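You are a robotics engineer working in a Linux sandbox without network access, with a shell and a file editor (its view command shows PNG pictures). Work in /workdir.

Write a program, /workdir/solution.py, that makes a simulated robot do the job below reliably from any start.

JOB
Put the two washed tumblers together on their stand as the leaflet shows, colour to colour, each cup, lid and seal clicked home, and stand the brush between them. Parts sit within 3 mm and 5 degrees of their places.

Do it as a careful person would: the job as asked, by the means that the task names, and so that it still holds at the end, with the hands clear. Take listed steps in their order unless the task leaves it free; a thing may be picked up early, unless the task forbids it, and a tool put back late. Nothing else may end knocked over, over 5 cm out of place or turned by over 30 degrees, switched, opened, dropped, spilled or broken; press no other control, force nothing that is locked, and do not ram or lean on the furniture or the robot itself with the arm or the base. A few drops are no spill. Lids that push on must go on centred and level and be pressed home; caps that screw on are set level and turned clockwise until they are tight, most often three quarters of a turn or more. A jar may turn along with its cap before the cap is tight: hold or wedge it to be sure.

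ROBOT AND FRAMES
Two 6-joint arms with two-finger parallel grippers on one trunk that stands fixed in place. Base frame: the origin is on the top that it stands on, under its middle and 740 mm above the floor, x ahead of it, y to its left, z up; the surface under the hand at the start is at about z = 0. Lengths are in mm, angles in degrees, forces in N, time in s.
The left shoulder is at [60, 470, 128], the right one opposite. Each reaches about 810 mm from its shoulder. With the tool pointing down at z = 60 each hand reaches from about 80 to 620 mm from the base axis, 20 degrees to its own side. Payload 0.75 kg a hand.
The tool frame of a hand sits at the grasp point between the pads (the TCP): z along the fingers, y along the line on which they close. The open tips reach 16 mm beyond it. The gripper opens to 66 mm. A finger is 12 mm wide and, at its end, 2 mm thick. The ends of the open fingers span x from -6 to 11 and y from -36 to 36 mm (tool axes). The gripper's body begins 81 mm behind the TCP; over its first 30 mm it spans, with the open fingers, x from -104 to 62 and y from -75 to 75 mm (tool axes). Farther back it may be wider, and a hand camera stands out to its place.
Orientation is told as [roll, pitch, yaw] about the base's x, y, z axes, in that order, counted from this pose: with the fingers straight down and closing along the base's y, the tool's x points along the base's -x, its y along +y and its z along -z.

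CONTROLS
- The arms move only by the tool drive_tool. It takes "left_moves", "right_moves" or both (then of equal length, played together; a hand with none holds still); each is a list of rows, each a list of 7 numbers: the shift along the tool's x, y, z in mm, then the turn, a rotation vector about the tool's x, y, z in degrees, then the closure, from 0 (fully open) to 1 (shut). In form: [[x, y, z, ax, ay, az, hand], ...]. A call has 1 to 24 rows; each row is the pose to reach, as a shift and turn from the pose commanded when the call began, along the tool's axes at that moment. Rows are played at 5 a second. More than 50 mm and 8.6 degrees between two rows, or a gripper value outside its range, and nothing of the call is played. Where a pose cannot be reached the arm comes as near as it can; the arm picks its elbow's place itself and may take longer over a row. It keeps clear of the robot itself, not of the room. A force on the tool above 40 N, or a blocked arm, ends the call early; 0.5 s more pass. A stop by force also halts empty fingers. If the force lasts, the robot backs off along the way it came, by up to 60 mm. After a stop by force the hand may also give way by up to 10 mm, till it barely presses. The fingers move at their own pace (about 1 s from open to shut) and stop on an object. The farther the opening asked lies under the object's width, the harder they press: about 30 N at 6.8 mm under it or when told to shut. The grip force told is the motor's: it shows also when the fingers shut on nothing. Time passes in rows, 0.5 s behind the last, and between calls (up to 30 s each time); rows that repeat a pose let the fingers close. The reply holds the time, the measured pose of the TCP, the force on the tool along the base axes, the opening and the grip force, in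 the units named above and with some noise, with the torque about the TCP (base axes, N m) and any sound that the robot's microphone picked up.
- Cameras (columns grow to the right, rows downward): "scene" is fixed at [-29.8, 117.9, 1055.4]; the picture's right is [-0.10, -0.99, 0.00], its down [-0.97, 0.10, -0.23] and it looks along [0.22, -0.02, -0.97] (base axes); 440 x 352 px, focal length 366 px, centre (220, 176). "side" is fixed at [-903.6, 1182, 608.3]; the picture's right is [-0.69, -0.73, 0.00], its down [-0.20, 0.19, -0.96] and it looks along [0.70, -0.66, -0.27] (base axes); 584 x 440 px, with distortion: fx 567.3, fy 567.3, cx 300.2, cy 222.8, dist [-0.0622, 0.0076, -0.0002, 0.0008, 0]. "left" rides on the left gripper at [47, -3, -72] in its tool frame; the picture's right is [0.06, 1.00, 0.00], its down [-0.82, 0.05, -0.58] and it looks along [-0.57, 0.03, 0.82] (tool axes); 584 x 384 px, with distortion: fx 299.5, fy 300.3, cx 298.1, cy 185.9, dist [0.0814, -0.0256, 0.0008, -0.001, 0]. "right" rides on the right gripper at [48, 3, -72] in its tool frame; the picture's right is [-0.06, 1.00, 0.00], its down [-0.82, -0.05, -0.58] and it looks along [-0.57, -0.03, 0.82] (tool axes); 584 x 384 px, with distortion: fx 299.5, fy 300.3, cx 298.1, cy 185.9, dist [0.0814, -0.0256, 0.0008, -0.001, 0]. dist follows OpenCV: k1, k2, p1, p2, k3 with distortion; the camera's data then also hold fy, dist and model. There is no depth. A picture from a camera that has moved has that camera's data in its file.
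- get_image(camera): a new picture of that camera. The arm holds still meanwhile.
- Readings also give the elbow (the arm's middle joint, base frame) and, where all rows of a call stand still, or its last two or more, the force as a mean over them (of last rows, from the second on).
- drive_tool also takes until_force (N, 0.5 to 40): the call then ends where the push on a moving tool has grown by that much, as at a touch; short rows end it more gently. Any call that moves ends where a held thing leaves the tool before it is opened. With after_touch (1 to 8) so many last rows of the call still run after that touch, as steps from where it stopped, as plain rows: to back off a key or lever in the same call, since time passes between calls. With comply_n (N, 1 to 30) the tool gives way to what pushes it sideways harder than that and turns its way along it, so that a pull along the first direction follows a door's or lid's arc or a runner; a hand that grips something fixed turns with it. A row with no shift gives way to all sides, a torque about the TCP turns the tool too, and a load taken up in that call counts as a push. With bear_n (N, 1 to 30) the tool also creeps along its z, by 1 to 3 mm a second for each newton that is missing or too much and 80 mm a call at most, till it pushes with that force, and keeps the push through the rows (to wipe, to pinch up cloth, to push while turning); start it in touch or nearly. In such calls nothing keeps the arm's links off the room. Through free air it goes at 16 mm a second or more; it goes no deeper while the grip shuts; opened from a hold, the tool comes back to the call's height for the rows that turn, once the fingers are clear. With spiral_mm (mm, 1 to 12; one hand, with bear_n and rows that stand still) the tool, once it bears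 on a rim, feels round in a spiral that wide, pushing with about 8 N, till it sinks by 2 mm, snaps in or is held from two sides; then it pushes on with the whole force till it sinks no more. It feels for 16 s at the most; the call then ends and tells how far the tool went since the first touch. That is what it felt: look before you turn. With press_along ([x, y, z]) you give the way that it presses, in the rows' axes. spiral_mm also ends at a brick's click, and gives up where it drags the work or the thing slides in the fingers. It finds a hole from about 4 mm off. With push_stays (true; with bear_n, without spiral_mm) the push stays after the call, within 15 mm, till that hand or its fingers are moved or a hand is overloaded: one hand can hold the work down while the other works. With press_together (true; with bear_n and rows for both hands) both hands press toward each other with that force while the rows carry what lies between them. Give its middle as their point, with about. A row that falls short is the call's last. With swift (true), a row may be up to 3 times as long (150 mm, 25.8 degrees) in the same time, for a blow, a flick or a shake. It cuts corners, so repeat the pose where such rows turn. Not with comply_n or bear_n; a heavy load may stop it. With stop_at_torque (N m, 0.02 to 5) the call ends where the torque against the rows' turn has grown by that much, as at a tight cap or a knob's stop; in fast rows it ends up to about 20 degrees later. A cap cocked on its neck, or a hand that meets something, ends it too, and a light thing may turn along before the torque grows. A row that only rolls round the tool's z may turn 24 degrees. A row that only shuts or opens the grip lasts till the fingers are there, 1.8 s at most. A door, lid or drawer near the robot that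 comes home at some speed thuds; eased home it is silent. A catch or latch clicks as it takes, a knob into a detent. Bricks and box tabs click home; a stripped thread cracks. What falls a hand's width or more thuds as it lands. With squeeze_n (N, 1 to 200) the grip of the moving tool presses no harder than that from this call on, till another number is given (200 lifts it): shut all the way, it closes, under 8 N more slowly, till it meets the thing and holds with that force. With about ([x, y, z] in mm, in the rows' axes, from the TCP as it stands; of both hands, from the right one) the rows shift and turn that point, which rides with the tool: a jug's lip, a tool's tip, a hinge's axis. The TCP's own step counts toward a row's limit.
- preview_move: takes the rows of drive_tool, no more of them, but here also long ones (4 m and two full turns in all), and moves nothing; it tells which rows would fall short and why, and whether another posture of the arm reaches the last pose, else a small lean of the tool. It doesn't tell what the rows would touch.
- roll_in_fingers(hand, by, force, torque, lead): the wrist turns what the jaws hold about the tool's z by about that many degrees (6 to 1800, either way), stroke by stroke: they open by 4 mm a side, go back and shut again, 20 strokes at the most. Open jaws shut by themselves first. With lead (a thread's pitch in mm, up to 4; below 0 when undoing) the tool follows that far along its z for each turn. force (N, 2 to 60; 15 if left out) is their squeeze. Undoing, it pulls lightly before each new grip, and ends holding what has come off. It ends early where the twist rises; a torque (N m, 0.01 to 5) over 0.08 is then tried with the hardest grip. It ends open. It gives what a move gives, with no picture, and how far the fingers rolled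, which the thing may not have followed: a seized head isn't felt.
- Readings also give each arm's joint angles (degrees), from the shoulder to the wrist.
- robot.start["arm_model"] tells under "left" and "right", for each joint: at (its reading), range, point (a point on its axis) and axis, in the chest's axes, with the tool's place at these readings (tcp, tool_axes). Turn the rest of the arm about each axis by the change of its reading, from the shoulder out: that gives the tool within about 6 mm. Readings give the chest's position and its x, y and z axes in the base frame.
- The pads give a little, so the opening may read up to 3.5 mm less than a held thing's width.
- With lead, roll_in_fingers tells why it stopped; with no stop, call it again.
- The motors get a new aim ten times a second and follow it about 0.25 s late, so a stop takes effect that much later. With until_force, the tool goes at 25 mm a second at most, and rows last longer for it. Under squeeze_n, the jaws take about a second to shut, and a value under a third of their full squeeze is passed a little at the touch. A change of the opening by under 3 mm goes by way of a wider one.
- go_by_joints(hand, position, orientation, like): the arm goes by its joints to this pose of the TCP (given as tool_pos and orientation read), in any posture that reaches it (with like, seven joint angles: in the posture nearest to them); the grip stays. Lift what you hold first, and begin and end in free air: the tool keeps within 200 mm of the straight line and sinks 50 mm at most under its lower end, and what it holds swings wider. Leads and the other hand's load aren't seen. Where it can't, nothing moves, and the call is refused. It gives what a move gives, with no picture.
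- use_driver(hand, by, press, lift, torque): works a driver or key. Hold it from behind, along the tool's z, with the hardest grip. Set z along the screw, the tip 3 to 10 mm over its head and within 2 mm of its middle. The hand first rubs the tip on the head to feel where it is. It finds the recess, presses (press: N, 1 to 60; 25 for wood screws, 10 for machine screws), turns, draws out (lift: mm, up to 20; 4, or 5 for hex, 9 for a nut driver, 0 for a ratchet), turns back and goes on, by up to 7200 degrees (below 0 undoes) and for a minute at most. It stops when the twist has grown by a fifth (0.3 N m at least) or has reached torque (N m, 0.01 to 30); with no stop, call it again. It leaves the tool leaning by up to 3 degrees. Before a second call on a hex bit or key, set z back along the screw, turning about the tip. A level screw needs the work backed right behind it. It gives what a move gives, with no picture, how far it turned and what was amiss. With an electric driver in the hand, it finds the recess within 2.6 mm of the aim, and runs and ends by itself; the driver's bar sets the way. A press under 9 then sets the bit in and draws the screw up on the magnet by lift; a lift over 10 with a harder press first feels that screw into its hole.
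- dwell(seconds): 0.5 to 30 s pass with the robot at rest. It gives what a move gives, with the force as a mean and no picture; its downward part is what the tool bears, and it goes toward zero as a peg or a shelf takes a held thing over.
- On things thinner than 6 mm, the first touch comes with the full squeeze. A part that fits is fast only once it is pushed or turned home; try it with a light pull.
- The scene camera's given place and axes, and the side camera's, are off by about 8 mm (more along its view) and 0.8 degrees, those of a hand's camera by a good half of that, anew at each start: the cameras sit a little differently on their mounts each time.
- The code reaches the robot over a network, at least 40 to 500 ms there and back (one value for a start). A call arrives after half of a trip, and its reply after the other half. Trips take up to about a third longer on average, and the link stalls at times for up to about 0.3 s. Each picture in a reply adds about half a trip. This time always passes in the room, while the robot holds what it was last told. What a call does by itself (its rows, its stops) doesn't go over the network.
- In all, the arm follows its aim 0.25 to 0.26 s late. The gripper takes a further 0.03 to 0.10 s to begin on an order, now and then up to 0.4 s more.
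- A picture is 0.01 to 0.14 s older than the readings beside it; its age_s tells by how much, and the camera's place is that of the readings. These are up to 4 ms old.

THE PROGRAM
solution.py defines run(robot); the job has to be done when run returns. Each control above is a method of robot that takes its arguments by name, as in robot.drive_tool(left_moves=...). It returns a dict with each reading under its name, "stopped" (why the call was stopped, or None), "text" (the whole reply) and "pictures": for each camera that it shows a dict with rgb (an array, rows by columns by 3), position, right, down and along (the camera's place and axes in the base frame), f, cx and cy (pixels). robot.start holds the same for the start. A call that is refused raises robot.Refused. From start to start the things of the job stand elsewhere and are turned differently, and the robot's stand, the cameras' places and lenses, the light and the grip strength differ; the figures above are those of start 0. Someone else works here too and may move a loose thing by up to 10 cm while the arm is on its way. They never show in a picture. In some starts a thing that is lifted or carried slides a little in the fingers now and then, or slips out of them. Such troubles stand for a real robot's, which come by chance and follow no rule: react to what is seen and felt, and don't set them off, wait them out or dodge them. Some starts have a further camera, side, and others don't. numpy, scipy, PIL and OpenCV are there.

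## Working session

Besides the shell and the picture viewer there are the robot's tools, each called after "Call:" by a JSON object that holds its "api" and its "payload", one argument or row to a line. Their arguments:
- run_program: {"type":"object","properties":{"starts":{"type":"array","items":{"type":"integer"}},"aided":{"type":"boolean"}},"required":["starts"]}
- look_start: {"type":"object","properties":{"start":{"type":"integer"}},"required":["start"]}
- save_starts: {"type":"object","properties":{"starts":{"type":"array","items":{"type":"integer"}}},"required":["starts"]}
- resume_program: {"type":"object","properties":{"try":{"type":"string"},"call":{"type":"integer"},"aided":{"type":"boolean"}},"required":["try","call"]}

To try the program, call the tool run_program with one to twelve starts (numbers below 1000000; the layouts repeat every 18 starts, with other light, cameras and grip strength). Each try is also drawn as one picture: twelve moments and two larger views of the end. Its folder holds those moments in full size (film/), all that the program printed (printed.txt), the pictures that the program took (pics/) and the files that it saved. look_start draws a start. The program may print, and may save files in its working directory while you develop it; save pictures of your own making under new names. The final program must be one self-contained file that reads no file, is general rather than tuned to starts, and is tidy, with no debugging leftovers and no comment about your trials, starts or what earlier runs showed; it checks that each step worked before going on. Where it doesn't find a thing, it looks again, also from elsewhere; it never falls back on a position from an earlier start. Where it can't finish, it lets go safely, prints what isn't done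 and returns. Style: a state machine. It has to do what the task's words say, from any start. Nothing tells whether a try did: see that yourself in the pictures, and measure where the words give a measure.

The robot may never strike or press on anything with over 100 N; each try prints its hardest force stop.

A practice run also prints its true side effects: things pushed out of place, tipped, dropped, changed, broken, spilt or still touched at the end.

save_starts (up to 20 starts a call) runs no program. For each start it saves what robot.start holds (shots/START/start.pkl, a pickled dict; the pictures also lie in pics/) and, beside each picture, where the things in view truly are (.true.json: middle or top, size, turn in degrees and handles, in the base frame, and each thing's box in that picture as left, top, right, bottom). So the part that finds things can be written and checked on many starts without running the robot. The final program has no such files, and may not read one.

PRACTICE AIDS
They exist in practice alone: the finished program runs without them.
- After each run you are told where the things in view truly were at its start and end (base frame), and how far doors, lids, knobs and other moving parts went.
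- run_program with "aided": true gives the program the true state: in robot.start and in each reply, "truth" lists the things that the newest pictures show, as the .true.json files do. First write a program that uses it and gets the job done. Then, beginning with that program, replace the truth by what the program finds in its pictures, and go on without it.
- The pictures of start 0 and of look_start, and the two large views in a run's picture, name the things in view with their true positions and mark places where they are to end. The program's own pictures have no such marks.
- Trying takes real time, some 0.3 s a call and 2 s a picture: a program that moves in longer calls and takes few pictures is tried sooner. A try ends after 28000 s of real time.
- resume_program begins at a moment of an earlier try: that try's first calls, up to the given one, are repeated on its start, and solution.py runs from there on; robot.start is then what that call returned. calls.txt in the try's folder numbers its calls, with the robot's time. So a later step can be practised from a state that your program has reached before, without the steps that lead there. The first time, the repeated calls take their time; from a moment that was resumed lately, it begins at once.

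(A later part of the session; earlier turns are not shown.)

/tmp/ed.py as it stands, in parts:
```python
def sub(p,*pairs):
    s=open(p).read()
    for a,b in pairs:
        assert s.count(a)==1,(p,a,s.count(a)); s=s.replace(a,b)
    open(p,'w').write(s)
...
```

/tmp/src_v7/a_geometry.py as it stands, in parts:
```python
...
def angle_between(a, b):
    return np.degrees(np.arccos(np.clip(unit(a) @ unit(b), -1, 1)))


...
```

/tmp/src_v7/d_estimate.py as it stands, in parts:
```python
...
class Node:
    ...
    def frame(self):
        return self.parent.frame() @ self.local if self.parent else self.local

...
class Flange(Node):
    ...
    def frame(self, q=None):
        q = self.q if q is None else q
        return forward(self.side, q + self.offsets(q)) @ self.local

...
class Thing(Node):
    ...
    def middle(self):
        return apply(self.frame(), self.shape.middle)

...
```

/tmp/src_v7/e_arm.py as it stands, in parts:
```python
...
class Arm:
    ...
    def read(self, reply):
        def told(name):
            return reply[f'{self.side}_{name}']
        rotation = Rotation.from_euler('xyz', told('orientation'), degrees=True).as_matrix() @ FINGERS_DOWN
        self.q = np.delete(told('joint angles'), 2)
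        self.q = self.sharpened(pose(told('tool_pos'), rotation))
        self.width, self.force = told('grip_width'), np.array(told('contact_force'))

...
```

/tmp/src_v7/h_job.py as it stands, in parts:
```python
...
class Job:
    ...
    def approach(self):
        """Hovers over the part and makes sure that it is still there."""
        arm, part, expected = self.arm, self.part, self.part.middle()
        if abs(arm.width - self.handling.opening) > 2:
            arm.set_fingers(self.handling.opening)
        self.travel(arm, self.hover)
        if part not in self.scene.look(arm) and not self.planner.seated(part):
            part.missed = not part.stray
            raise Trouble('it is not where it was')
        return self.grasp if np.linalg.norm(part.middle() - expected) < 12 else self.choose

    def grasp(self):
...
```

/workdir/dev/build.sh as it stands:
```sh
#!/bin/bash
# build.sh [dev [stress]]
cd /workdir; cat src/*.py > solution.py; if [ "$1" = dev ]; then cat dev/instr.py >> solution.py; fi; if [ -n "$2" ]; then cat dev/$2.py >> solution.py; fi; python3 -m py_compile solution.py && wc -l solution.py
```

```bash
cd /workdir; cat src/a_geometry.py src/e_arm.py
```

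```text
import contextlib
import copy
import functools
import itertools
import re
from dataclasses import dataclass, replace

import cv2
import numpy as np
from scipy.sparse.csgraph import dijkstra
from scipy.spatial.distance import cdist
from scipy.spatial.transform import Rotation

# ---------------------------------------------------------------- geometry

UP = np.array([0., 0., 1.])
FINGERS_DOWN = np.diag([-1., 1., -1.])


def unit(v):
    return v / np.maximum(np.linalg.norm(v, axis=-1, keepdims=True), 1e-9)


def turn(axis, degrees):
    """Rotation matrix about coordinate axis 0, 1 or 2."""
    c, s = np.cos(np.radians(degrees)), np.sin(np.radians(degrees))
    i, j = (axis + 1) % 3, (axis + 2) % 3
    m = np.eye(3)
    m[i, i], m[i, j], m[j, i], m[j, j] = c, -s, s, c
    return m


def pose(position=(0, 0, 0), rotation=None):
    m = np.eye(4)
    m[:3, 3] = position
    if rotation is not None:
        m[:3, :3] = rotation
    return m


def inverse(m):
    return pose(-m[:3, :3].T @ m[:3, 3], m[:3, :3].T)


def apply(m, points):
    return np.asarray(points, float) @ m[:3, :3].T + m[:3, 3]


def raised(m, dz):
    return pose(UP * dz) @ m


def step_pose(step):
    """Pose of a six-vector: shift in mm, then rotation vector in degrees."""
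    return pose(step[:3], cv2.Rodrigues(np.radians(step[3:]).astype(float))[0])


def pose_step(m):
    return np.r_[m[:3, 3], Rotation.from_matrix(m[:3, :3]).as_rotvec(degrees=True)]


def adjoint(m):
    """Carries a small six-vector step from frame m into the frame that m is given in."""
    (x, y, z), r = np.radians(m[:3, 3]), m[:3, :3]
    a = np.zeros((6, 6))
    a[:3, :3] = a[3:, 3:] = r
    a[:3, 3:] = np.array([[0, -z, y], [z, 0, -x], [-y, x, 0]]) @ r
    return a


def bearing(v):
    return np.degrees(np.arctan2(v[1], v[0]))


def angle_between(a, b):
    return np.degrees(np.arccos(np.clip(unit(a) @ unit(b), -1, 1)))


def leaning(heading, lean):
    """Tool rotation with level jaws, the fingers leaning from straight down toward heading."""
    return turn(2, heading) @ turn(1, -lean) @ FINGERS_DOWN


# -------------------------------------------------------------- kinematics

SHOULDER = {'left': np.array([60., 470., 128.]), 'right': np.array([60., -470., 128.])}
JOINT_SIGN = {'left': np.array([-1., 1, 1, -1, 1, -1]), 'right': np.ones(6)}
JOINT_AXIS = (2, 1, 1, 2, 1, 2)
LINKS = np.array([[0, 0, 0], [59.55, 0, 300], [0, 0, 0], [0, 0, 300], [0, 0, 0], [0, 0, 199.7]])
JOINT_LOW = np.array([-170., -95., 22., -168., 12., -170.])
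JOINT_HIGH = np.array([170., 65., 165., 168., 121., 170.])


def forward(side, q, twists=False):
    """Tool pose for joint angles; on request also each joint's step per degree."""
    p, r, columns = SHOULDER[side], np.eye(3), []
    for axis, sign, angle, link in zip(JOINT_AXIS, JOINT_SIGN[side], q, LINKS):
        if twists:
            columns.append(adjoint(pose(p, r))[:, 3 + axis] * sign)
        r = r @ turn(axis, sign * angle)
        p = p + r @ link
    return (pose(p, r), np.array(columns).T) if twists else pose(p, r)


def backward(side, tool):
    """Joint angles for a tool pose (elbow up, wrist bent forward), or None out of reach."""
    upper, fore = np.linalg.norm(LINKS[1]), LINKS[3, 2]
    crook = np.arctan2(LINKS[1, 0], LINKS[1, 2])
    wrist = tool[:3, 3] - tool[:3, 2] * LINKS[5, 2] - SHOULDER[side]
    c = (wrist @ wrist - upper ** 2 - fore ** 2) / (2 * upper * fore)
    if abs(c) > 1:
        return None
    bend = np.arccos(c)
    lift = np.arctan2(np.hypot(*wrist[:2]), wrist[2]) - np.arctan2(fore * np.sin(bend), upper + fore * c)
    arm = np.r_[bearing(wrist), np.degrees([lift - crook, bend + crook])]
    m = (turn(2, arm[0]) @ turn(1, arm[1] + arm[2])).T @ tool[:3, :3]
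    hand = np.degrees([np.arctan2(m[1, 2], m[0, 2]), np.arccos(np.clip(m[2, 2], -1, 1)),
                       np.arctan2(m[2, 1], -m[2, 0])])
    return np.r_[arm, hand] * JOINT_SIGN[side]


def elbow_at(side, q):
    return SHOULDER[side] + turn(2, q[0] * JOINT_SIGN[side][0]) @ turn(1, q[1]) @ LINKS[1]


def joint_margin(q):
    return -1. if q is None else min((q - JOINT_LOW).min(), (JOINT_HIGH - q).min())


def joint_load(side, q):
    """Rough share of the arm's weight that each joint bears."""
    elbow = turn(2, q[0] * JOINT_SIGN[side][0]) @ turn(1, q[1] + q[2])
    hand = np.cross(forward(side, q)[:3, 2], -UP)
    pitch = hand @ (elbow @ turn(2, q[3] * JOINT_SIGN[side][3]))[:, 1]
    fore = np.sin(np.radians(q[1] + q[2]))
    return np.array([0, .55 * np.sin(np.radians(q[1] + 11)) + .35 * fore + .1 * pitch,
                     .75 * fore + .25 * pitch, hand @ elbow[:, 2] * JOINT_SIGN[side][3], pitch, 0])


# -------------------------------------------------------------------- arms

PAD = np.array([3.4, 0, 11])        # where the fingers bear on a part, in their frame


class Trouble(Exception):
    """A step did not go as planned."""


class Link:
    """Passes calls on to the robot, hands the readings to the arms and keeps the sounds that were heard."""

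    def __init__(self, robot):
        self.robot, self.arms, self.sounds = robot, {}, []

    def call(self, control, **arguments):
        try:
            reply = getattr(self.robot, control)(**arguments)
        except self.robot.Refused as refusal:
            raise Trouble(f'{control} was refused: {refusal}') from refusal
        self.sounds += re.findall('snap|pop', str(reply.get('heard', '')))
        if control != 'get_image':
            stopped = reply['stopped'] or 'out of reach' in reply['text']
            for arm in self.arms.values():
                arm.read(reply)
                arm.aim_known &= not stopped
            if stopped:
                raise Trouble(reply['stopped'] or 'out of reach')
        return reply


class Arm:
    """One arm: its readings, the estimate of its true pose, and its motion."""
    OPEN = 66.
    # reading minus command after a joint has last moved down or up its scale, in degrees
    LAG = np.array([[.2, .5, .9, .25, .35, .2], [-.2, .1, 0., -.25, -.25, -.2]])
    SLACK = np.array([.06, .1, .06, .04, .04, .1])      # smaller turns are not worth making
    GIVE = np.array([.2, .125, .15, .6, .5, 1.])        # degrees per N m

    def __init__(self, link, side, belief):
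        self.link, self.side = link, side
        self.closure, self.held = 0., None
        self.learned = np.zeros((2, 6))
        self.read(link.robot.start)
        self.aim, self.aim_known = self.q - self.lag(self.q).mean(0), False
        data = link.robot.start['pictures'][side]
        self.lens, self.mount = Lens(data), inverse(forward(side, self.q)) @ camera_pose(data)
        self.flange = Flange(belief, side, self.q)
        self.camera = Node(belief, self.flange, self.mount, (3.2, 3.2, 5.5, .5, .5, .5))
        self.fingers = Thing(belief, 'fingers', '', finger_shape(self.OPEN))
        self.fingers.put(self.flange, self.flange.frame(), (.8, .3, .8, .3, .3, .3), self.flange.frame())

    def read(self, reply):
        def told(name):
            return reply[f'{self.side}_{name}']
        rotation = Rotation.from_euler('xyz', told('orientation'), degrees=True).as_matrix() @ FINGERS_DOWN
        self.q = np.delete(told('joint angles'), 2)
        self.q = self.sharpened(pose(told('tool_pos'), rotation))
        self.width, self.force = told('grip_width'), np.array(told('contact_force'))

    def sharpened(self, tool):
        """The joint readings, made to agree with the more finely told tool pose."""
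        near, twists = forward(self.side, self.q, True)
        weight = np.r_[[.4] * 3, np.ones(3), [.2] * 6]
        rows = np.vstack([adjoint(inverse(near)) @ twists, np.eye(6)]) * weight[:, None]
        wanted = np.r_[pose_step(inverse(near) @ tool), np.zeros(6)] * weight
        return self.q + np.linalg.lstsq(rows, wanted, rcond=None)[0]

    def frame(self, q=None):
        """Where the fingers truly are at these readings."""
        return self.flange.frame(self.q if q is None else q) @ self.fingers.local

    def solve(self, frame):
        """The readings at which the fingers truly are at the frame, or None."""
        q = self.flange.readings_for(frame @ inverse(self.fingers.local))
        return q if joint_margin(q) > 0 else None

    def camera_at(self, frame):
        return frame @ inverse(self.fingers.local) @ self.camera.local

    def blocks(self, frame, width=None):
        return [apply(frame, block) for block in hand_blocks(self.width if width is None else width)]

    def body(self, q, width=OPEN, load=None):
        """Points on the hand, its load and the forearm at readings q, and the berth that each should keep."""
        frame, (points, berth) = self.frame(q), hand_points(round(width))
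        load = np.zeros((0, 3)) if load is None else load
        forearm = np.linspace(apply(frame, (0, 0, -200)), elbow_at(self.side, q), 7)
        return (np.vstack([apply(frame, np.vstack([points, load])), forearm]),
                np.r_[berth, np.zeros(len(load)), np.full(len(forearm), 45)])

    def lag(self, q):
        lag = self.LAG + self.learned
        lag[0, 1] += 1.4 * joint_load(self.side, q)[1]
        return lag

    def send(self, aims, **options):
        """Plays joint commands as rows."""
        for first in range(0, len(aims), 24):
            some, base = aims[first:first + 24], inverse(forward(self.side, self.aim))
            rows = [[*pose_step(base @ forward(self.side, aim)).tolist(), self.closure] for aim in some]
            self.link.call('drive_tool', **{self.side + '_moves': rows}, **options)
            self.aim = some[-1]

    def anchor(self):
        """Makes the robot's commanded pose known again, after the start or a stop."""
        if not self.aim_known:
            self.aim = self.q - self.lag(self.q).mean(0)
            tool = forward(self.side, self.aim)
            angles = Rotation.from_matrix(tool[:3, :3] @ FINGERS_DOWN).as_euler('xyz', degrees=True)
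            self.link.call('go_by_joints', hand=self.side, position=tool[:3, 3].tolist(),
                           orientation=angles.tolist(), like=np.insert(self.q, 2, 0).tolist())
            self.aim_known = True

    def rows_along(self, aims, pace, ease):
        """Spaces commands along a chain of joint commands: fast in the middle, slow at the ends."""
        steps = [pose_step(inverse(forward(self.side, a)) @ forward(self.side, b)) for a, b in zip(aims, aims[1:])]
        travelled = np.cumsum([0] + [max(np.linalg.norm(s[:3]), 5.8 * np.linalg.norm(s[3:]), 1e-3) for s in steps])
        marks = [0.]
        while marks[-1] < travelled[-1]:
            marks.append(marks[-1] + min(ease, pace, max(12., .6 * (travelled[-1] - marks[-1]))))
            ease *= 2.2
        marks = travelled[-1] * (1 - np.array(marks[-2::-1]) / marks[-1])
        return list(np.array([np.interp(marks, travelled, joint) for joint in np.transpose(aims)]).T)

    def move(self, *legs, pace=42., ease=8., learn=True):
        """Goes along chains of joint readings, leading each joint by the lag of the way it turns."""
        self.anchor()
        start, q, aim, rows = self.q, self.q, self.aim, []
        way = np.full(6, -1)
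        for leg in legs:
            aims = [aim]
            aim = np.r_[q[0] - self.lag(q)[:, 0].mean(), aim[1:]]
            for goal in leg:
                pieces = int(np.abs(goal - q).max() / 3) + 1
                turning = np.abs(goal - q) > self.SLACK
                way = np.where(turning, goal > q, way)
                for share in np.arange(1, pieces + 1) / pieces:
                    between = q + (goal - q) * share
                    aim = np.where(turning, between - self.lag(between)[way, range(6)], aim)
                    aims.append(aim)
                q = np.where(turning, goal, q)
            rows += self.rows_along(aims, pace, ease)
        self.send(rows)
        for joint in np.flatnonzero((np.abs(self.q - start) > .1) & (way >= 0) & learn):
            self.learned[way[joint], joint] += .6 * np.clip(self.q[joint] - q[joint], -.6, .6)

    def straight(self, goal, start=None):
        """Joint readings along the straight line to the goal, or None if some are out of reach."""
        start = self.frame() if start is None else start
        step = pose_step(inverse(start) @ goal)
        pieces = int(max(np.linalg.norm(step[:3]), 4 * np.linalg.norm(step[3:])) / 15) + 1
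        chain = [self.solve(start @ step_pose(step * i / pieces)) for i in range(1, pieces + 1)]
        return None if any(q is None for q in chain) else chain

    def glide(self, goal, pace=20., ease=3., learn=True):
        chain = self.straight(goal)
        if chain is None:
            raise Trouble(f'the {self.side} hand cannot reach its goal')
        self.move(chain, pace=pace, ease=ease, learn=learn)

    def creep(self, point, target):
        """Brings a point that rides on the fingers to a target near by.

        The big joints stick when they turn back. So the arm only sinks, by the elbow alone where the shoulder
        would have to rise for it, and the wrist does the sideways part.
        """
        off, twists = target - apply(self.frame(), point), self.twists(target)
        sinking = np.array([0, 0, min(off[2], 0), 0, 0, 0])
        step = np.linalg.solve(twists, sinking)
        if step[1] < 0:
            step = np.r_[0, 0, np.linalg.solve(twists[2:, 2:], sinking[2:])]
        aside = off[:2] - twists[:2] @ step
        if np.hypot(*aside) > .4:
            step[3:5] += np.clip(np.linalg.lstsq(twists[:2, 3:5], aside, rcond=.15)[0], -1, 1)
        self.move([self.q + step], pace=10., ease=4., learn=False)

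    def settle(self, goal, point, tolerance):
        """Comes to rest with a point that rides on the fingers over its place in the goal, always from above."""
        self.glide(goal)
        for attempt in range(12):
            off, slack = apply(goal, point) - apply(self.frame(), point), .3 * max(attempt - 3, 0)
            if np.hypot(*off[:2]) > 3.5 or off[2] > 2.5 + slack:
                self.glide(raised(goal, 7 * (off[2] > 2.5)))
            elif np.hypot(*off[:2]) > tolerance + slack or off[2] < -1.5 - slack:
                self.creep(point, apply(goal, point) - .25 * off[2] * UP)
            else:
                return
        raise Trouble(f'the {self.side} hand does not come to rest at its goal')

    def twists(self, point):
        """How a point on the hand moves and turns per degree of each joint."""
        return adjoint(pose(-point)) @ forward(self.side, self.q + self.flange.offsets(self.q), True)[1]

    def push(self, rest, force):
        """Commands the soft joints so far beyond the rest command that the fingers bear down with a force."""
        lever = self.twists(apply(self.frame(), PAD))[2]
        self.send([rest - self.GIVE * np.degrees(force * lever) / 1000])

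    def relax(self):
        """Takes all load off what the fingers touch."""
        self.anchor()
        self.send(self.rows_along([self.aim, self.q - self.lag(self.q).mean(0)], 25., 25.))

    def set_fingers(self, width, squeeze=200.):
        self.anchor()
        self.closure = float(np.clip(1 - width / self.OPEN, 0, 1))
        self.send([self.aim] * 2, squeeze_n=squeeze)
```

```bash
cd /workdir; cat src/b_shapes.py src/c_picture.py; cat dev/ed.py dev/ends.py
```

```text
# ------------------------------------------------------------------ shapes

class Turned:
    """A turned solid: its (radius, height) outline, a paint for each stretch, and its marked corners."""

    def __init__(self, outline, paints, marked=(), at=(0, 0, 0)):
        self.corner = np.array(outline, float)
        self.run = np.roll(self.corner, -1, 0) - self.corner
        self.normal = unit(self.run[:, ::-1] * [1, -1])
        self.paints, self.marked, self.at = paints, marked, np.array(at, float)
        self.radius, self.height = self.corner.max(0)
        around = np.radians(np.arange(0, 360, 30))
        self.hull = np.vstack([self.ring(self.corner[i], around) for i in range(len(self.corner))]) + self.at

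    @staticmethod
    def ring(rz, angles):
        rz = np.broadcast_to(rz, (len(angles), 2))
        return np.c_[rz[:, 0] * np.cos(angles), rz[:, 0] * np.sin(angles), rz[:, 1]]

    def facing(self, stretch, rz, angles, eye):
        """How squarely a stretch faces the eye at these angles, times the distance."""
        across = eye[0] * np.cos(angles) + eye[1] * np.sin(angles)
        return self.normal[stretch, 0] * (across - rz[0]) + self.normal[stretch, 1] * (eye[2] - rz[1])

    def edges(self, eye, spacing):
        """Yields points, tangents and outward directions of the edges that can show from the eye."""
        eye = eye - self.at
        for i, rz in enumerate(self.corner):
            if rz[0] > 0:
                a = np.linspace(0, 2 * np.pi, int(np.clip(2 * np.pi * rz[0] / spacing, 16, 120)), False)
                before, after = self.facing(i - 1, rz, a, eye), self.facing(i, rz, a, eye)
                convex = self.run[i - 1] @ self.normal[i] > 0
                a = a[(before * after < 0) & convex | (i in self.marked) & (np.maximum(before, after) > 0)]
                yield (self.ring(rz, a) + self.at, self.ring((1, 0), a + np.pi / 2),
                       self.ring(unit(self.normal[i - 1] + self.normal[i]), a))
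            count = int(np.linalg.norm(self.run[i]) / spacing)
            if self.normal[i, 0] > .7 and count:
                grazing = (rz[0] - self.normal[i, 1] * (eye[2] - rz[1]) / self.normal[i, 0]) / np.hypot(*eye[:2])
                if abs(grazing) < 1:
                    a = np.arctan2(eye[1], eye[0]) + np.repeat([1, -1], count) * np.arccos(grazing)
                    along = np.tile(np.arange(count) + .5, 2)[:, None] / count
                    yield (self.ring(rz + along * self.run[i], a) + self.at,
                           self.ring(unit(self.run[i]), a), self.ring(self.normal[i], a))

    def patches(self, eye):
        """Yields painted points that face the eye, with their paint and apparent area."""
        eye = eye - self.at
        around = np.arctan2(eye[1], eye[0]) + np.radians(np.arange(0, 360, 24))
        for i, paint in enumerate(self.paints):
            length = np.linalg.norm(self.run[i])
            count = int(length / 16) + 1
            for j in range(count * (paint != '.')):
                rz = self.corner[i] + self.run[i] * (j + .5) / count
                square = self.facing(i, rz, around, eye) / np.linalg.norm(eye - UP * rz[1])
                best = square > np.clip(.7 * square.max(), .12, .4)
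                yield (self.ring(rz + .3 * self.normal[i], around[best]) + self.at, paint,
                       square[best] * rz[0] * length / count)

    def hides(self, points, eye):
        """Which of the lines of sight from the points to the eye pass through the solid."""
        start, sight = (points - self.at)[:, None], (eye - points)[:, None]
        rise = np.where(self.run[:, 1] == 0, .02, self.run[:, 1])
        slope = self.run[:, 0] / rise
        r0, dr = self.corner[:, 0] + slope * (start[..., 2] - self.corner[:, 1]), slope * sight[..., 2]
        a = (sight[..., :2] ** 2).sum(-1) - dr ** 2
        b = (sight[..., :2] * start[..., :2]).sum(-1) - r0 * dr
        square = b * b - a * ((start[..., :2] ** 2).sum(-1) - r0 ** 2)
        t = (np.array([1, -1])[:, None, None] * np.sqrt(np.abs(square)) - b) / np.where(a == 0, 1e-9, a)
        share = (start[..., 2] + t * sight[..., 2] - self.corner[:, 1]) / rise
        return ((square > 0) & (t > 0) & (t < 1) & (share >= 0) & (share <= 1)).any((0, 2))


class Flat:
    """Straight edges, and painted points between them."""

    def __init__(self, lines, paint='.', points=np.zeros((0, 3)), area=0.):
        self.lines, self.paint, self.points, self.area = np.array(lines, float), paint, np.array(points, float), area
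        self.hull = self.lines.reshape(-1, 3)

    def edges(self, eye, spacing):
        for start, end in self.lines:
            along = np.linspace(.06, .94, int(np.linalg.norm(end - start) / spacing / 1.5) + 2)[:, None]
            yield start + along * (end - start), unit(end - start) + 0 * along, UP + 0 * along

    def patches(self, eye):
        if len(self.points):
            yield self.points, self.paint, np.full(len(self.points), self.area)

    def hides(self, points, eye):
        return np.zeros(len(points), bool)


class Shape:
    """Pieces in one frame. A rod also has ends, each a paint, the height where it stops and the way on."""

    def __init__(self, *pieces, ends=()):
        self.pieces, self.ends = pieces, ends
        self.hull = np.vstack([piece.hull for piece in pieces])
        self.middle = (self.hull.min(0) + self.hull.max(0)) / 2
        self.reach = np.linalg.norm(self.hull - self.middle, axis=1).max()
        self.radius, self.height = np.hypot(*self.hull[:, :2].T).max(), self.hull[:, 2].max()
        self.girth_doubt = 0 if isinstance(pieces[0], Flat) else 30 / self.radius

    def edges(self, eye):
        spacing = max(np.linalg.norm(eye - self.middle) / 75, .8)
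        return [np.vstack(x) for x in zip(*(e for piece in self.pieces for e in piece.edges(eye, spacing)))]

    def patches(self, eye):
        found = [p for piece in self.pieces for p in piece.patches(eye)]
        return (np.vstack([np.zeros((0, 3))] + [points for points, _, _ in found]),
                np.array([PAINTS.index(paint) for points, paint, _ in found for _ in points], int),
                np.concatenate([np.zeros(0)] + [area for _, _, area in found]))


PAINTS = 'townld'                   # teal, orange, wood, neutral, lighter or darker than all round
COLOURS = ('teal', 'orange')
BOARD, BOARD_TOP = np.array([100., 48.]), 12.      # half the board's length and width, and its height
RING_AT = {'teal': (-56, -5.9, BOARD_TOP), 'orange': (56, -5.9, BOARD_TOP)}
TUBE_AT = (0, 31.4, BOARD_TOP)
OUTLINES = {
    'ring': ([(30.55, 0), (35.4, 0), (35.4, 12.4), (32.45, 12.4), (30.55, 10.5)], '.ccc.', (0, 1)),
    'boot': ([(0, 0), (27.9, 0), (29.4, 2.4), (29.5, 30), (27.05, 30), (25.7, 4.3), (0, 4.3)], 'c.c.cc.', (3, 4)),
    'cup': ([(0, 0), (22.4, 0), (24.6, 2.3), (24.6, 25), (26, 45), (28.1, 65), (29, 80), (28.9, 96.5),
             (28.9, 105), (26.7, 105), (20, 4), (0, 4)], 'c.ccccc.....', (7,)),
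    'lid': ([(0, 10), (9.1, 10), (9.1, 0), (23.3, 0), (25.1, 2.2), (25.1, 8.65), (29.4, 8.65), (29.4, 19.55), (27.95, 21.9),
             (10.7, 21.9), (9.1, 20.4), (9.1, 11), (0, 11)], '..c..cc.c....', (2, 10)),
    'seal': ([(0, 9), (4.85, 9), (4.85, 0), (7.4, 0), (8.4, 1.7), (8.4, 7.85), (13.4, 7.85), (13.4, 16.7), (12, 19),
              (7.05, 19), (4.85, 15.8), (4.85, 10), (0, 10)], '..c..cc.c....', (2, 9)),
    'straw': ([(0, 0), (4, 0), (4, 170), (0, 170)], '.c..', ()),
    'brush': ([(0, 0), (3.4, 0), (4.8, 2), (4.8, 112), (2.1, 115.7), (0, 115.7)], '..n...', ()),
    'bristles': ([(0, 134.3), (1, 134.3), (4.3, 137), (4.3, 172), (1, 174.3), (0, 174.3)], '..n...', ()),
}
RESTS = {'stand': (0,), 'boot': (0, 90, 180), 'cup': (0, 87, 180), 'lid': (0, 90, 180), 'seal': (0, 51, 90, 180),
         'straw': (90,), 'brush': (90,)}        # the tilts at which a thing can rest on the table


def turned(kind, colour='', at=(0, 0, 0)):
    outline, paints, marked = OUTLINES[kind]
    return Turned(outline, paints.replace('c', colour[:1]), marked, at)


def part_shape(kind, colour):
    if kind == 'brush':
        return Shape(turned(kind), turned('bristles'), ends=[('d', 134.5, -1), ('d', 174, 1)])
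    return Shape(turned(kind, colour), ends=[(colour[0], 0, -1), (colour[0], 170, 1)] if kind == 'straw' else ())


def stand_shape():
    corners = [(*BOARD * side, BOARD_TOP - .5) for side in ((-1, -1), (1, -1), (1, 1), (-1, 1))]
    wood = [(x, y, BOARD_TOP + .3) for x in (-88, -57, -20, 20, 57, 88) for y in (-43, -6, 40)]
    board = Flat(list(zip(corners, np.roll(corners, 1, 0))), 'w', [p for p in wood if p[1] != -6 or abs(p[0]) == 57], 90)
    tube = Turned([(6.2, 0), (10.2, 0), (10.2, 45.8), (6.2, 45.8)], '.w..', (3,), TUBE_AT)
    return Shape(board, tube, *(turned('ring', colour, RING_AT[colour]) for colour in COLOURS))


def finger_shape(width):
    """The edges of the two fingers that their own camera sees."""
    lines = np.array([[(-15.9, 3.9, -23), (-1.65, -.1, 15.8)], [(-1.65, -.1, 15.8), (8.4, -.07, 15.8)],
                      [(8.4, 1.3, 15.8), (16, 19, -23)]]) + [0, width / 2, 0]
    return Shape(Flat(np.vstack([lines, lines * [1, -1, 1]])))


def slab(near, far):
    """Corners of a block between two cross-sections, each (x from, x to, y from, y to, z)."""
    return np.array([(x, y, s[4]) for s in (near, far) for x in s[:2] for y in s[2:4]], float)


def hand_blocks(width):
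    """The hand as blocks in the tool frame: four for the fingers, then carriage, rail, camera, bracket, wrist."""
    half = width / 2
    finger = [slab((-1.7, 8.4, 0, 1.5, 15.8), (-16, 16, 3.9, 19, -23)) + [0, half, 0],
              slab((-16, 16, 3.9, 19, -23), (-27, 25, 6, 24, -46)) + [0, half, 0]]
    return finger + [f * [1, -1, 1] for f in finger] + [
        slab((-28, 33, -half - 26, half + 26, -44), (-28, 33, -half - 32, half + 32, -72)),
        slab((-27, 27, -75, 75, -72), (-27, 27, -75, 75, -102)),
        slab((27, 62, -16, 16, -66), (27, 62, -16, 16, -100)),
        slab((-104, -27, -24, 24, -81), (-104, -27, -24, 24, -128)),
        slab((-35, 35, -42, 42, -102), (-35, 35, -42, 42, -230))]


@functools.lru_cache
def hand_points(width):
    """Points over the hand's surface, and the berth that each should keep from things."""
    points = []
    for block in hand_blocks(width):
        corners = block.reshape(2, 2, 2, 3)
        spacing = 30 if block[0, 2] < -100 else 16
        shares = [np.linspace(0, 1, int(np.abs(np.diff(corners, axis=i)).max() / spacing) + 2) for i in range(3)]
        blend = np.einsum('ia,jb,kc,abcx->ijkx', *(np.c_[1 - s, s] for s in shares), corners)
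        outer = np.ones(blend.shape[:3], bool)
        outer[1:-1, 1:-1, 1:-1] = False
        points.append(blend[outer])
    points = np.vstack(points)
    return points, np.interp(points[:, 2], [-45, 8], [8, 0])


# ---------------------------------------------------------------- pictures

def camera_pose(data):
    u, _, vt = np.linalg.svd(np.c_[data['right'], data['down'], data['along']])
    return pose(data['position'], u @ vt)


class Lens:
    def __init__(self, data):
        self.size = np.array(data['rgb'].shape[1::-1])
        self.focal = np.array([data['f'], data.get('fy', data['f'])])
        self.centre = np.array([data['cx'], data['cy']])
        self.dist = np.array(data.get('dist', np.zeros(5)), float)

    def project(self, points):
        xy = points[..., :2] / np.maximum(points[..., 2:], 1)
        x, y = xy[..., 0], xy[..., 1]
        k1, k2, p1, p2, k3 = self.dist
        r2 = np.minimum(x * x + y * y, 2.5)
        skew = np.stack([2 * p1 * x * y + p2 * (r2 + 2 * x * x), 2 * p2 * x * y + p1 * (r2 + 2 * y * y)], -1)
        bent = xy * (1 + r2 * (k1 + r2 * (k2 + r2 * k3)))[..., None] + skew * (r2 < 2.5)[..., None]
        return bent * self.focal + self.centre

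    def rays(self, pixels):
        flat = cv2.undistortPoints(((pixels - self.centre) / self.focal).reshape(-1, 1, 2), np.eye(3), self.dist)
        return np.c_[flat[:, 0], np.ones(len(flat))]

    def cover(self, mask, points, grow):
        """Fills the outline of camera-frame points into the mask, grown by some pixels."""
        points = points[points[:, 2] > 8]
        if len(points) > 2:
            hull = cv2.convexHull(np.clip(self.project(points), -5000, 5000).round().astype(np.int32))
            cv2.fillConvexPoly(mask, hull, 1)
            cv2.polylines(mask, [hull], True, 1, 2 * grow)

    def lookup(self, maps, layers, pixels):
        """Values of stacked maps at the pixels; the maps' border stands for all that lies outside."""
        at = np.clip(pixels + .5, 0, self.size - 1).astype(int)
        return maps[layers, at[..., 1], at[..., 0]]


class Picture:
    """A picture's paint masks and edges."""
    DIRECTIONS, GAMMA = 8, 1.6
    OPPONENT = np.array([[20 / 3] * 3, [30, -30, 0], [0, 30, -30]], np.float32).T

    def __init__(self, data):
        self.lens = Lens(data)
        smooth = cv2.GaussianBlur(data['rgb'].astype(np.float32), (0, 0), .7) + 4
        chroma = -np.diff(np.log(smooth), axis=2)
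        light = smooth.mean(2)
        usable = (light > 25) & (light < 235)
        grey = np.zeros(2)
        for spread in (.4, .15, .08):
            plain = usable & (np.linalg.norm(chroma - grey, axis=2) < spread)
            grey = np.median(chroma[plain], axis=0) if plain.any() else grey
        red, yellow = np.moveaxis(chroma - grey, 2, 0)
        self.light = light
        standing_out = light / cv2.blur(light, (41, 41))
        ridge = light / cv2.morphologyEx(light, cv2.MORPH_OPEN, np.ones((41, 41), np.uint8))
        neutral = (.35 - np.hypot(red, yellow)) / .1
        washed_out = (smooth.max(2) > 252) & (smooth.min(2) < 235)
        red = red * (1 + 1.5 * washed_out)
        paints = np.array([(-red - .1) / .12, np.minimum((red - .17) / .12, (yellow - .04) / .1),
                           np.minimum((red + yellow - .2) / .2, (.55 - red) / .1), neutral,
                           np.minimum(np.minimum(standing_out - 1.05, ridge - 1.2) / .15, neutral),
                           np.minimum((.97 - standing_out) / .12, neutral)])
        paints[:2] = np.maximum(paints[:2], .58 * (smooth.min(2) > 235))        # glare may hide either colour
        self.paints = self.framed(np.clip(paints, 0, 1))
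        balance = np.exp([-grey[0], 0, grey[1]]).astype(np.float32)
        self.linear = cv2.GaussianBlur(((data['rgb'] + np.float32(4)) * balance) ** self.GAMMA, (0, 0), .7)
        opponent = np.sqrt(smooth * balance) @ self.OPPONENT
        dx, dy = (cv2.Sobel(opponent, cv2.CV_32F, *order, scale=1 / 8) for order in ((1, 0), (0, 1)))
        total = (dx * dx + dy * dy).sum(2) + 1e-6
        self.grain = max(float(np.sqrt(np.median(total))), .8)
        strength = np.sqrt(np.clip((np.sqrt(total) / self.grain - 2) / 6, 0, 1))
        layers = []
        for a in np.arange(self.DIRECTIONS) * np.pi / self.DIRECTIONS:
            share = ((dx * np.float32(np.cos(a)) + dy * np.float32(np.sin(a))) ** 2).sum(2) / total
            layers.append(strength * np.clip(share * 5 - 3.7, 0, 1))
        self.edges = [self.framed(np.array([cv2.GaussianBlur(layer, (0, 0), blur) for layer in layers]))
                      for blur in (1., 3.)]

    @staticmethod
    def framed(maps):
        maps[:, [0, -1]] = maps[:, :, [0, -1]] = 0
        return maps

    def nearest_edges(self, pixels, normals, reach):
        """For each pixel the offset along its normal to the likeliest edge, and whether there is one.

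        The edge is sought in nearly linear light, where blur does not shift it.
        """
        offsets = np.arange(-reach - 1, reach + 1.01, .5)
        line = pixels[:, None] + normals[:, None] * offsets[:, None]
        values = 0
        for aside in (-1, 0, 1):
            at = (line + aside * (normals[:, None, ::-1] * [1, -1])).astype(np.float32)
            values = values + cv2.remap(self.linear, at, None, cv2.INTER_LINEAR, borderMode=cv2.BORDER_REPLICATE) / 3
        power = .5 / self.GAMMA
        values = power * values * values.mean(1, keepdims=True) ** (power - 1) @ self.OPPONENT
        slope = np.linalg.norm(values[:, 2:] - values[:, :-2], axis=2) / self.grain
        before, here, after = slope[:, :-2], slope[:, 1:-1], slope[:, 2:]
        offsets = offsets[2:-2]
        merit = ((here >= after) & (here > before) & (here > 2.5)) * np.minimum(here, 15)
        merit = merit * np.exp(-1.4 * (offsets / reach) ** 2)
        best = np.arange(len(pixels)), merit.argmax(1)
        fine = .25 * (before[best] - after[best]) / np.minimum(before[best] - 2 * here[best] + after[best], -1e-6)
        return offsets[best[1]] + fine, merit[best] > 0
def sub(p,*pairs):
    s=open(p).read()
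    for a,b in pairs:
        assert s.count(a)==1,(p,a,s.count(a)); s=s.replace(a,b)
    open(p,'w').write(s)
def between(p,a,b,new):
    s=open(p).read(); i=s.index(a); j=s.index(b,i) if b else len(s); open(p,'w').write(s[:i]+new+s[j:])
"""end offsets of all parts from their places, from the last truth in the log (aided runs)"""
import pickle,sys,numpy as np
def tr(r):
    t=r.get('truth'); return {} if t is None else {x['name']:x for x in (t['things'] if isinstance(t,dict) else t)}
for run in sys.argv[1:]:
    T={}
    for n,k,kw,r in pickle.load(open(run+'/log.pkl','rb')): T.update(tr(r))
    s=T['tumbler stand']; a=np.radians(s['yaw']); R=np.array([[np.cos(a),-np.sin(a)],[np.sin(a),np.cos(a)]]); out=[]
    for n,t in T.items():
        at=(0,31.4) if 'brush' in n else (-56,-5.9) if 'teal' in n else (56,-5.9) if 'orange' in n else None
        if at:
            e=R.T@(np.array(t['centre'][:2])-s['centre'][:2])-at
            if 'brush' in n or n.endswith('straw') or np.hypot(*e)>1.5: out.append(f"{n[0]}{n.split()[-1]} {np.round(e,1).tolist()} |{np.hypot(*e):.1f}| t{t['tilt']}")
    print(run[5:],'  '.join(sorted(out)))
```

```bash
cd /workdir; cat > /tmp/e.py <<'EOF'
exec(open('dev/ed.py').read())
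sub('src/h_job.py',("arm, part, expected = self.arm, self.part, self.part.middle()\n","arm, part, expected, axis = self.arm, self.part, self.part.middle(), self.part.frame()[:3, 2]\n"),
("        return self.grasp if np.linalg.norm(part.middle() - expected) < 12 else self.choose\n",
"        as_planned = np.linalg.norm(part.middle() - expected) < 12 and angle_between(part.frame()[:3, 2], axis) < 10\n        return self.grasp if as_planned else self.choose\n"))
EOF
python3 /tmp/e.py; dev/build.sh dev stress
```

```text
2353 solution.py
```

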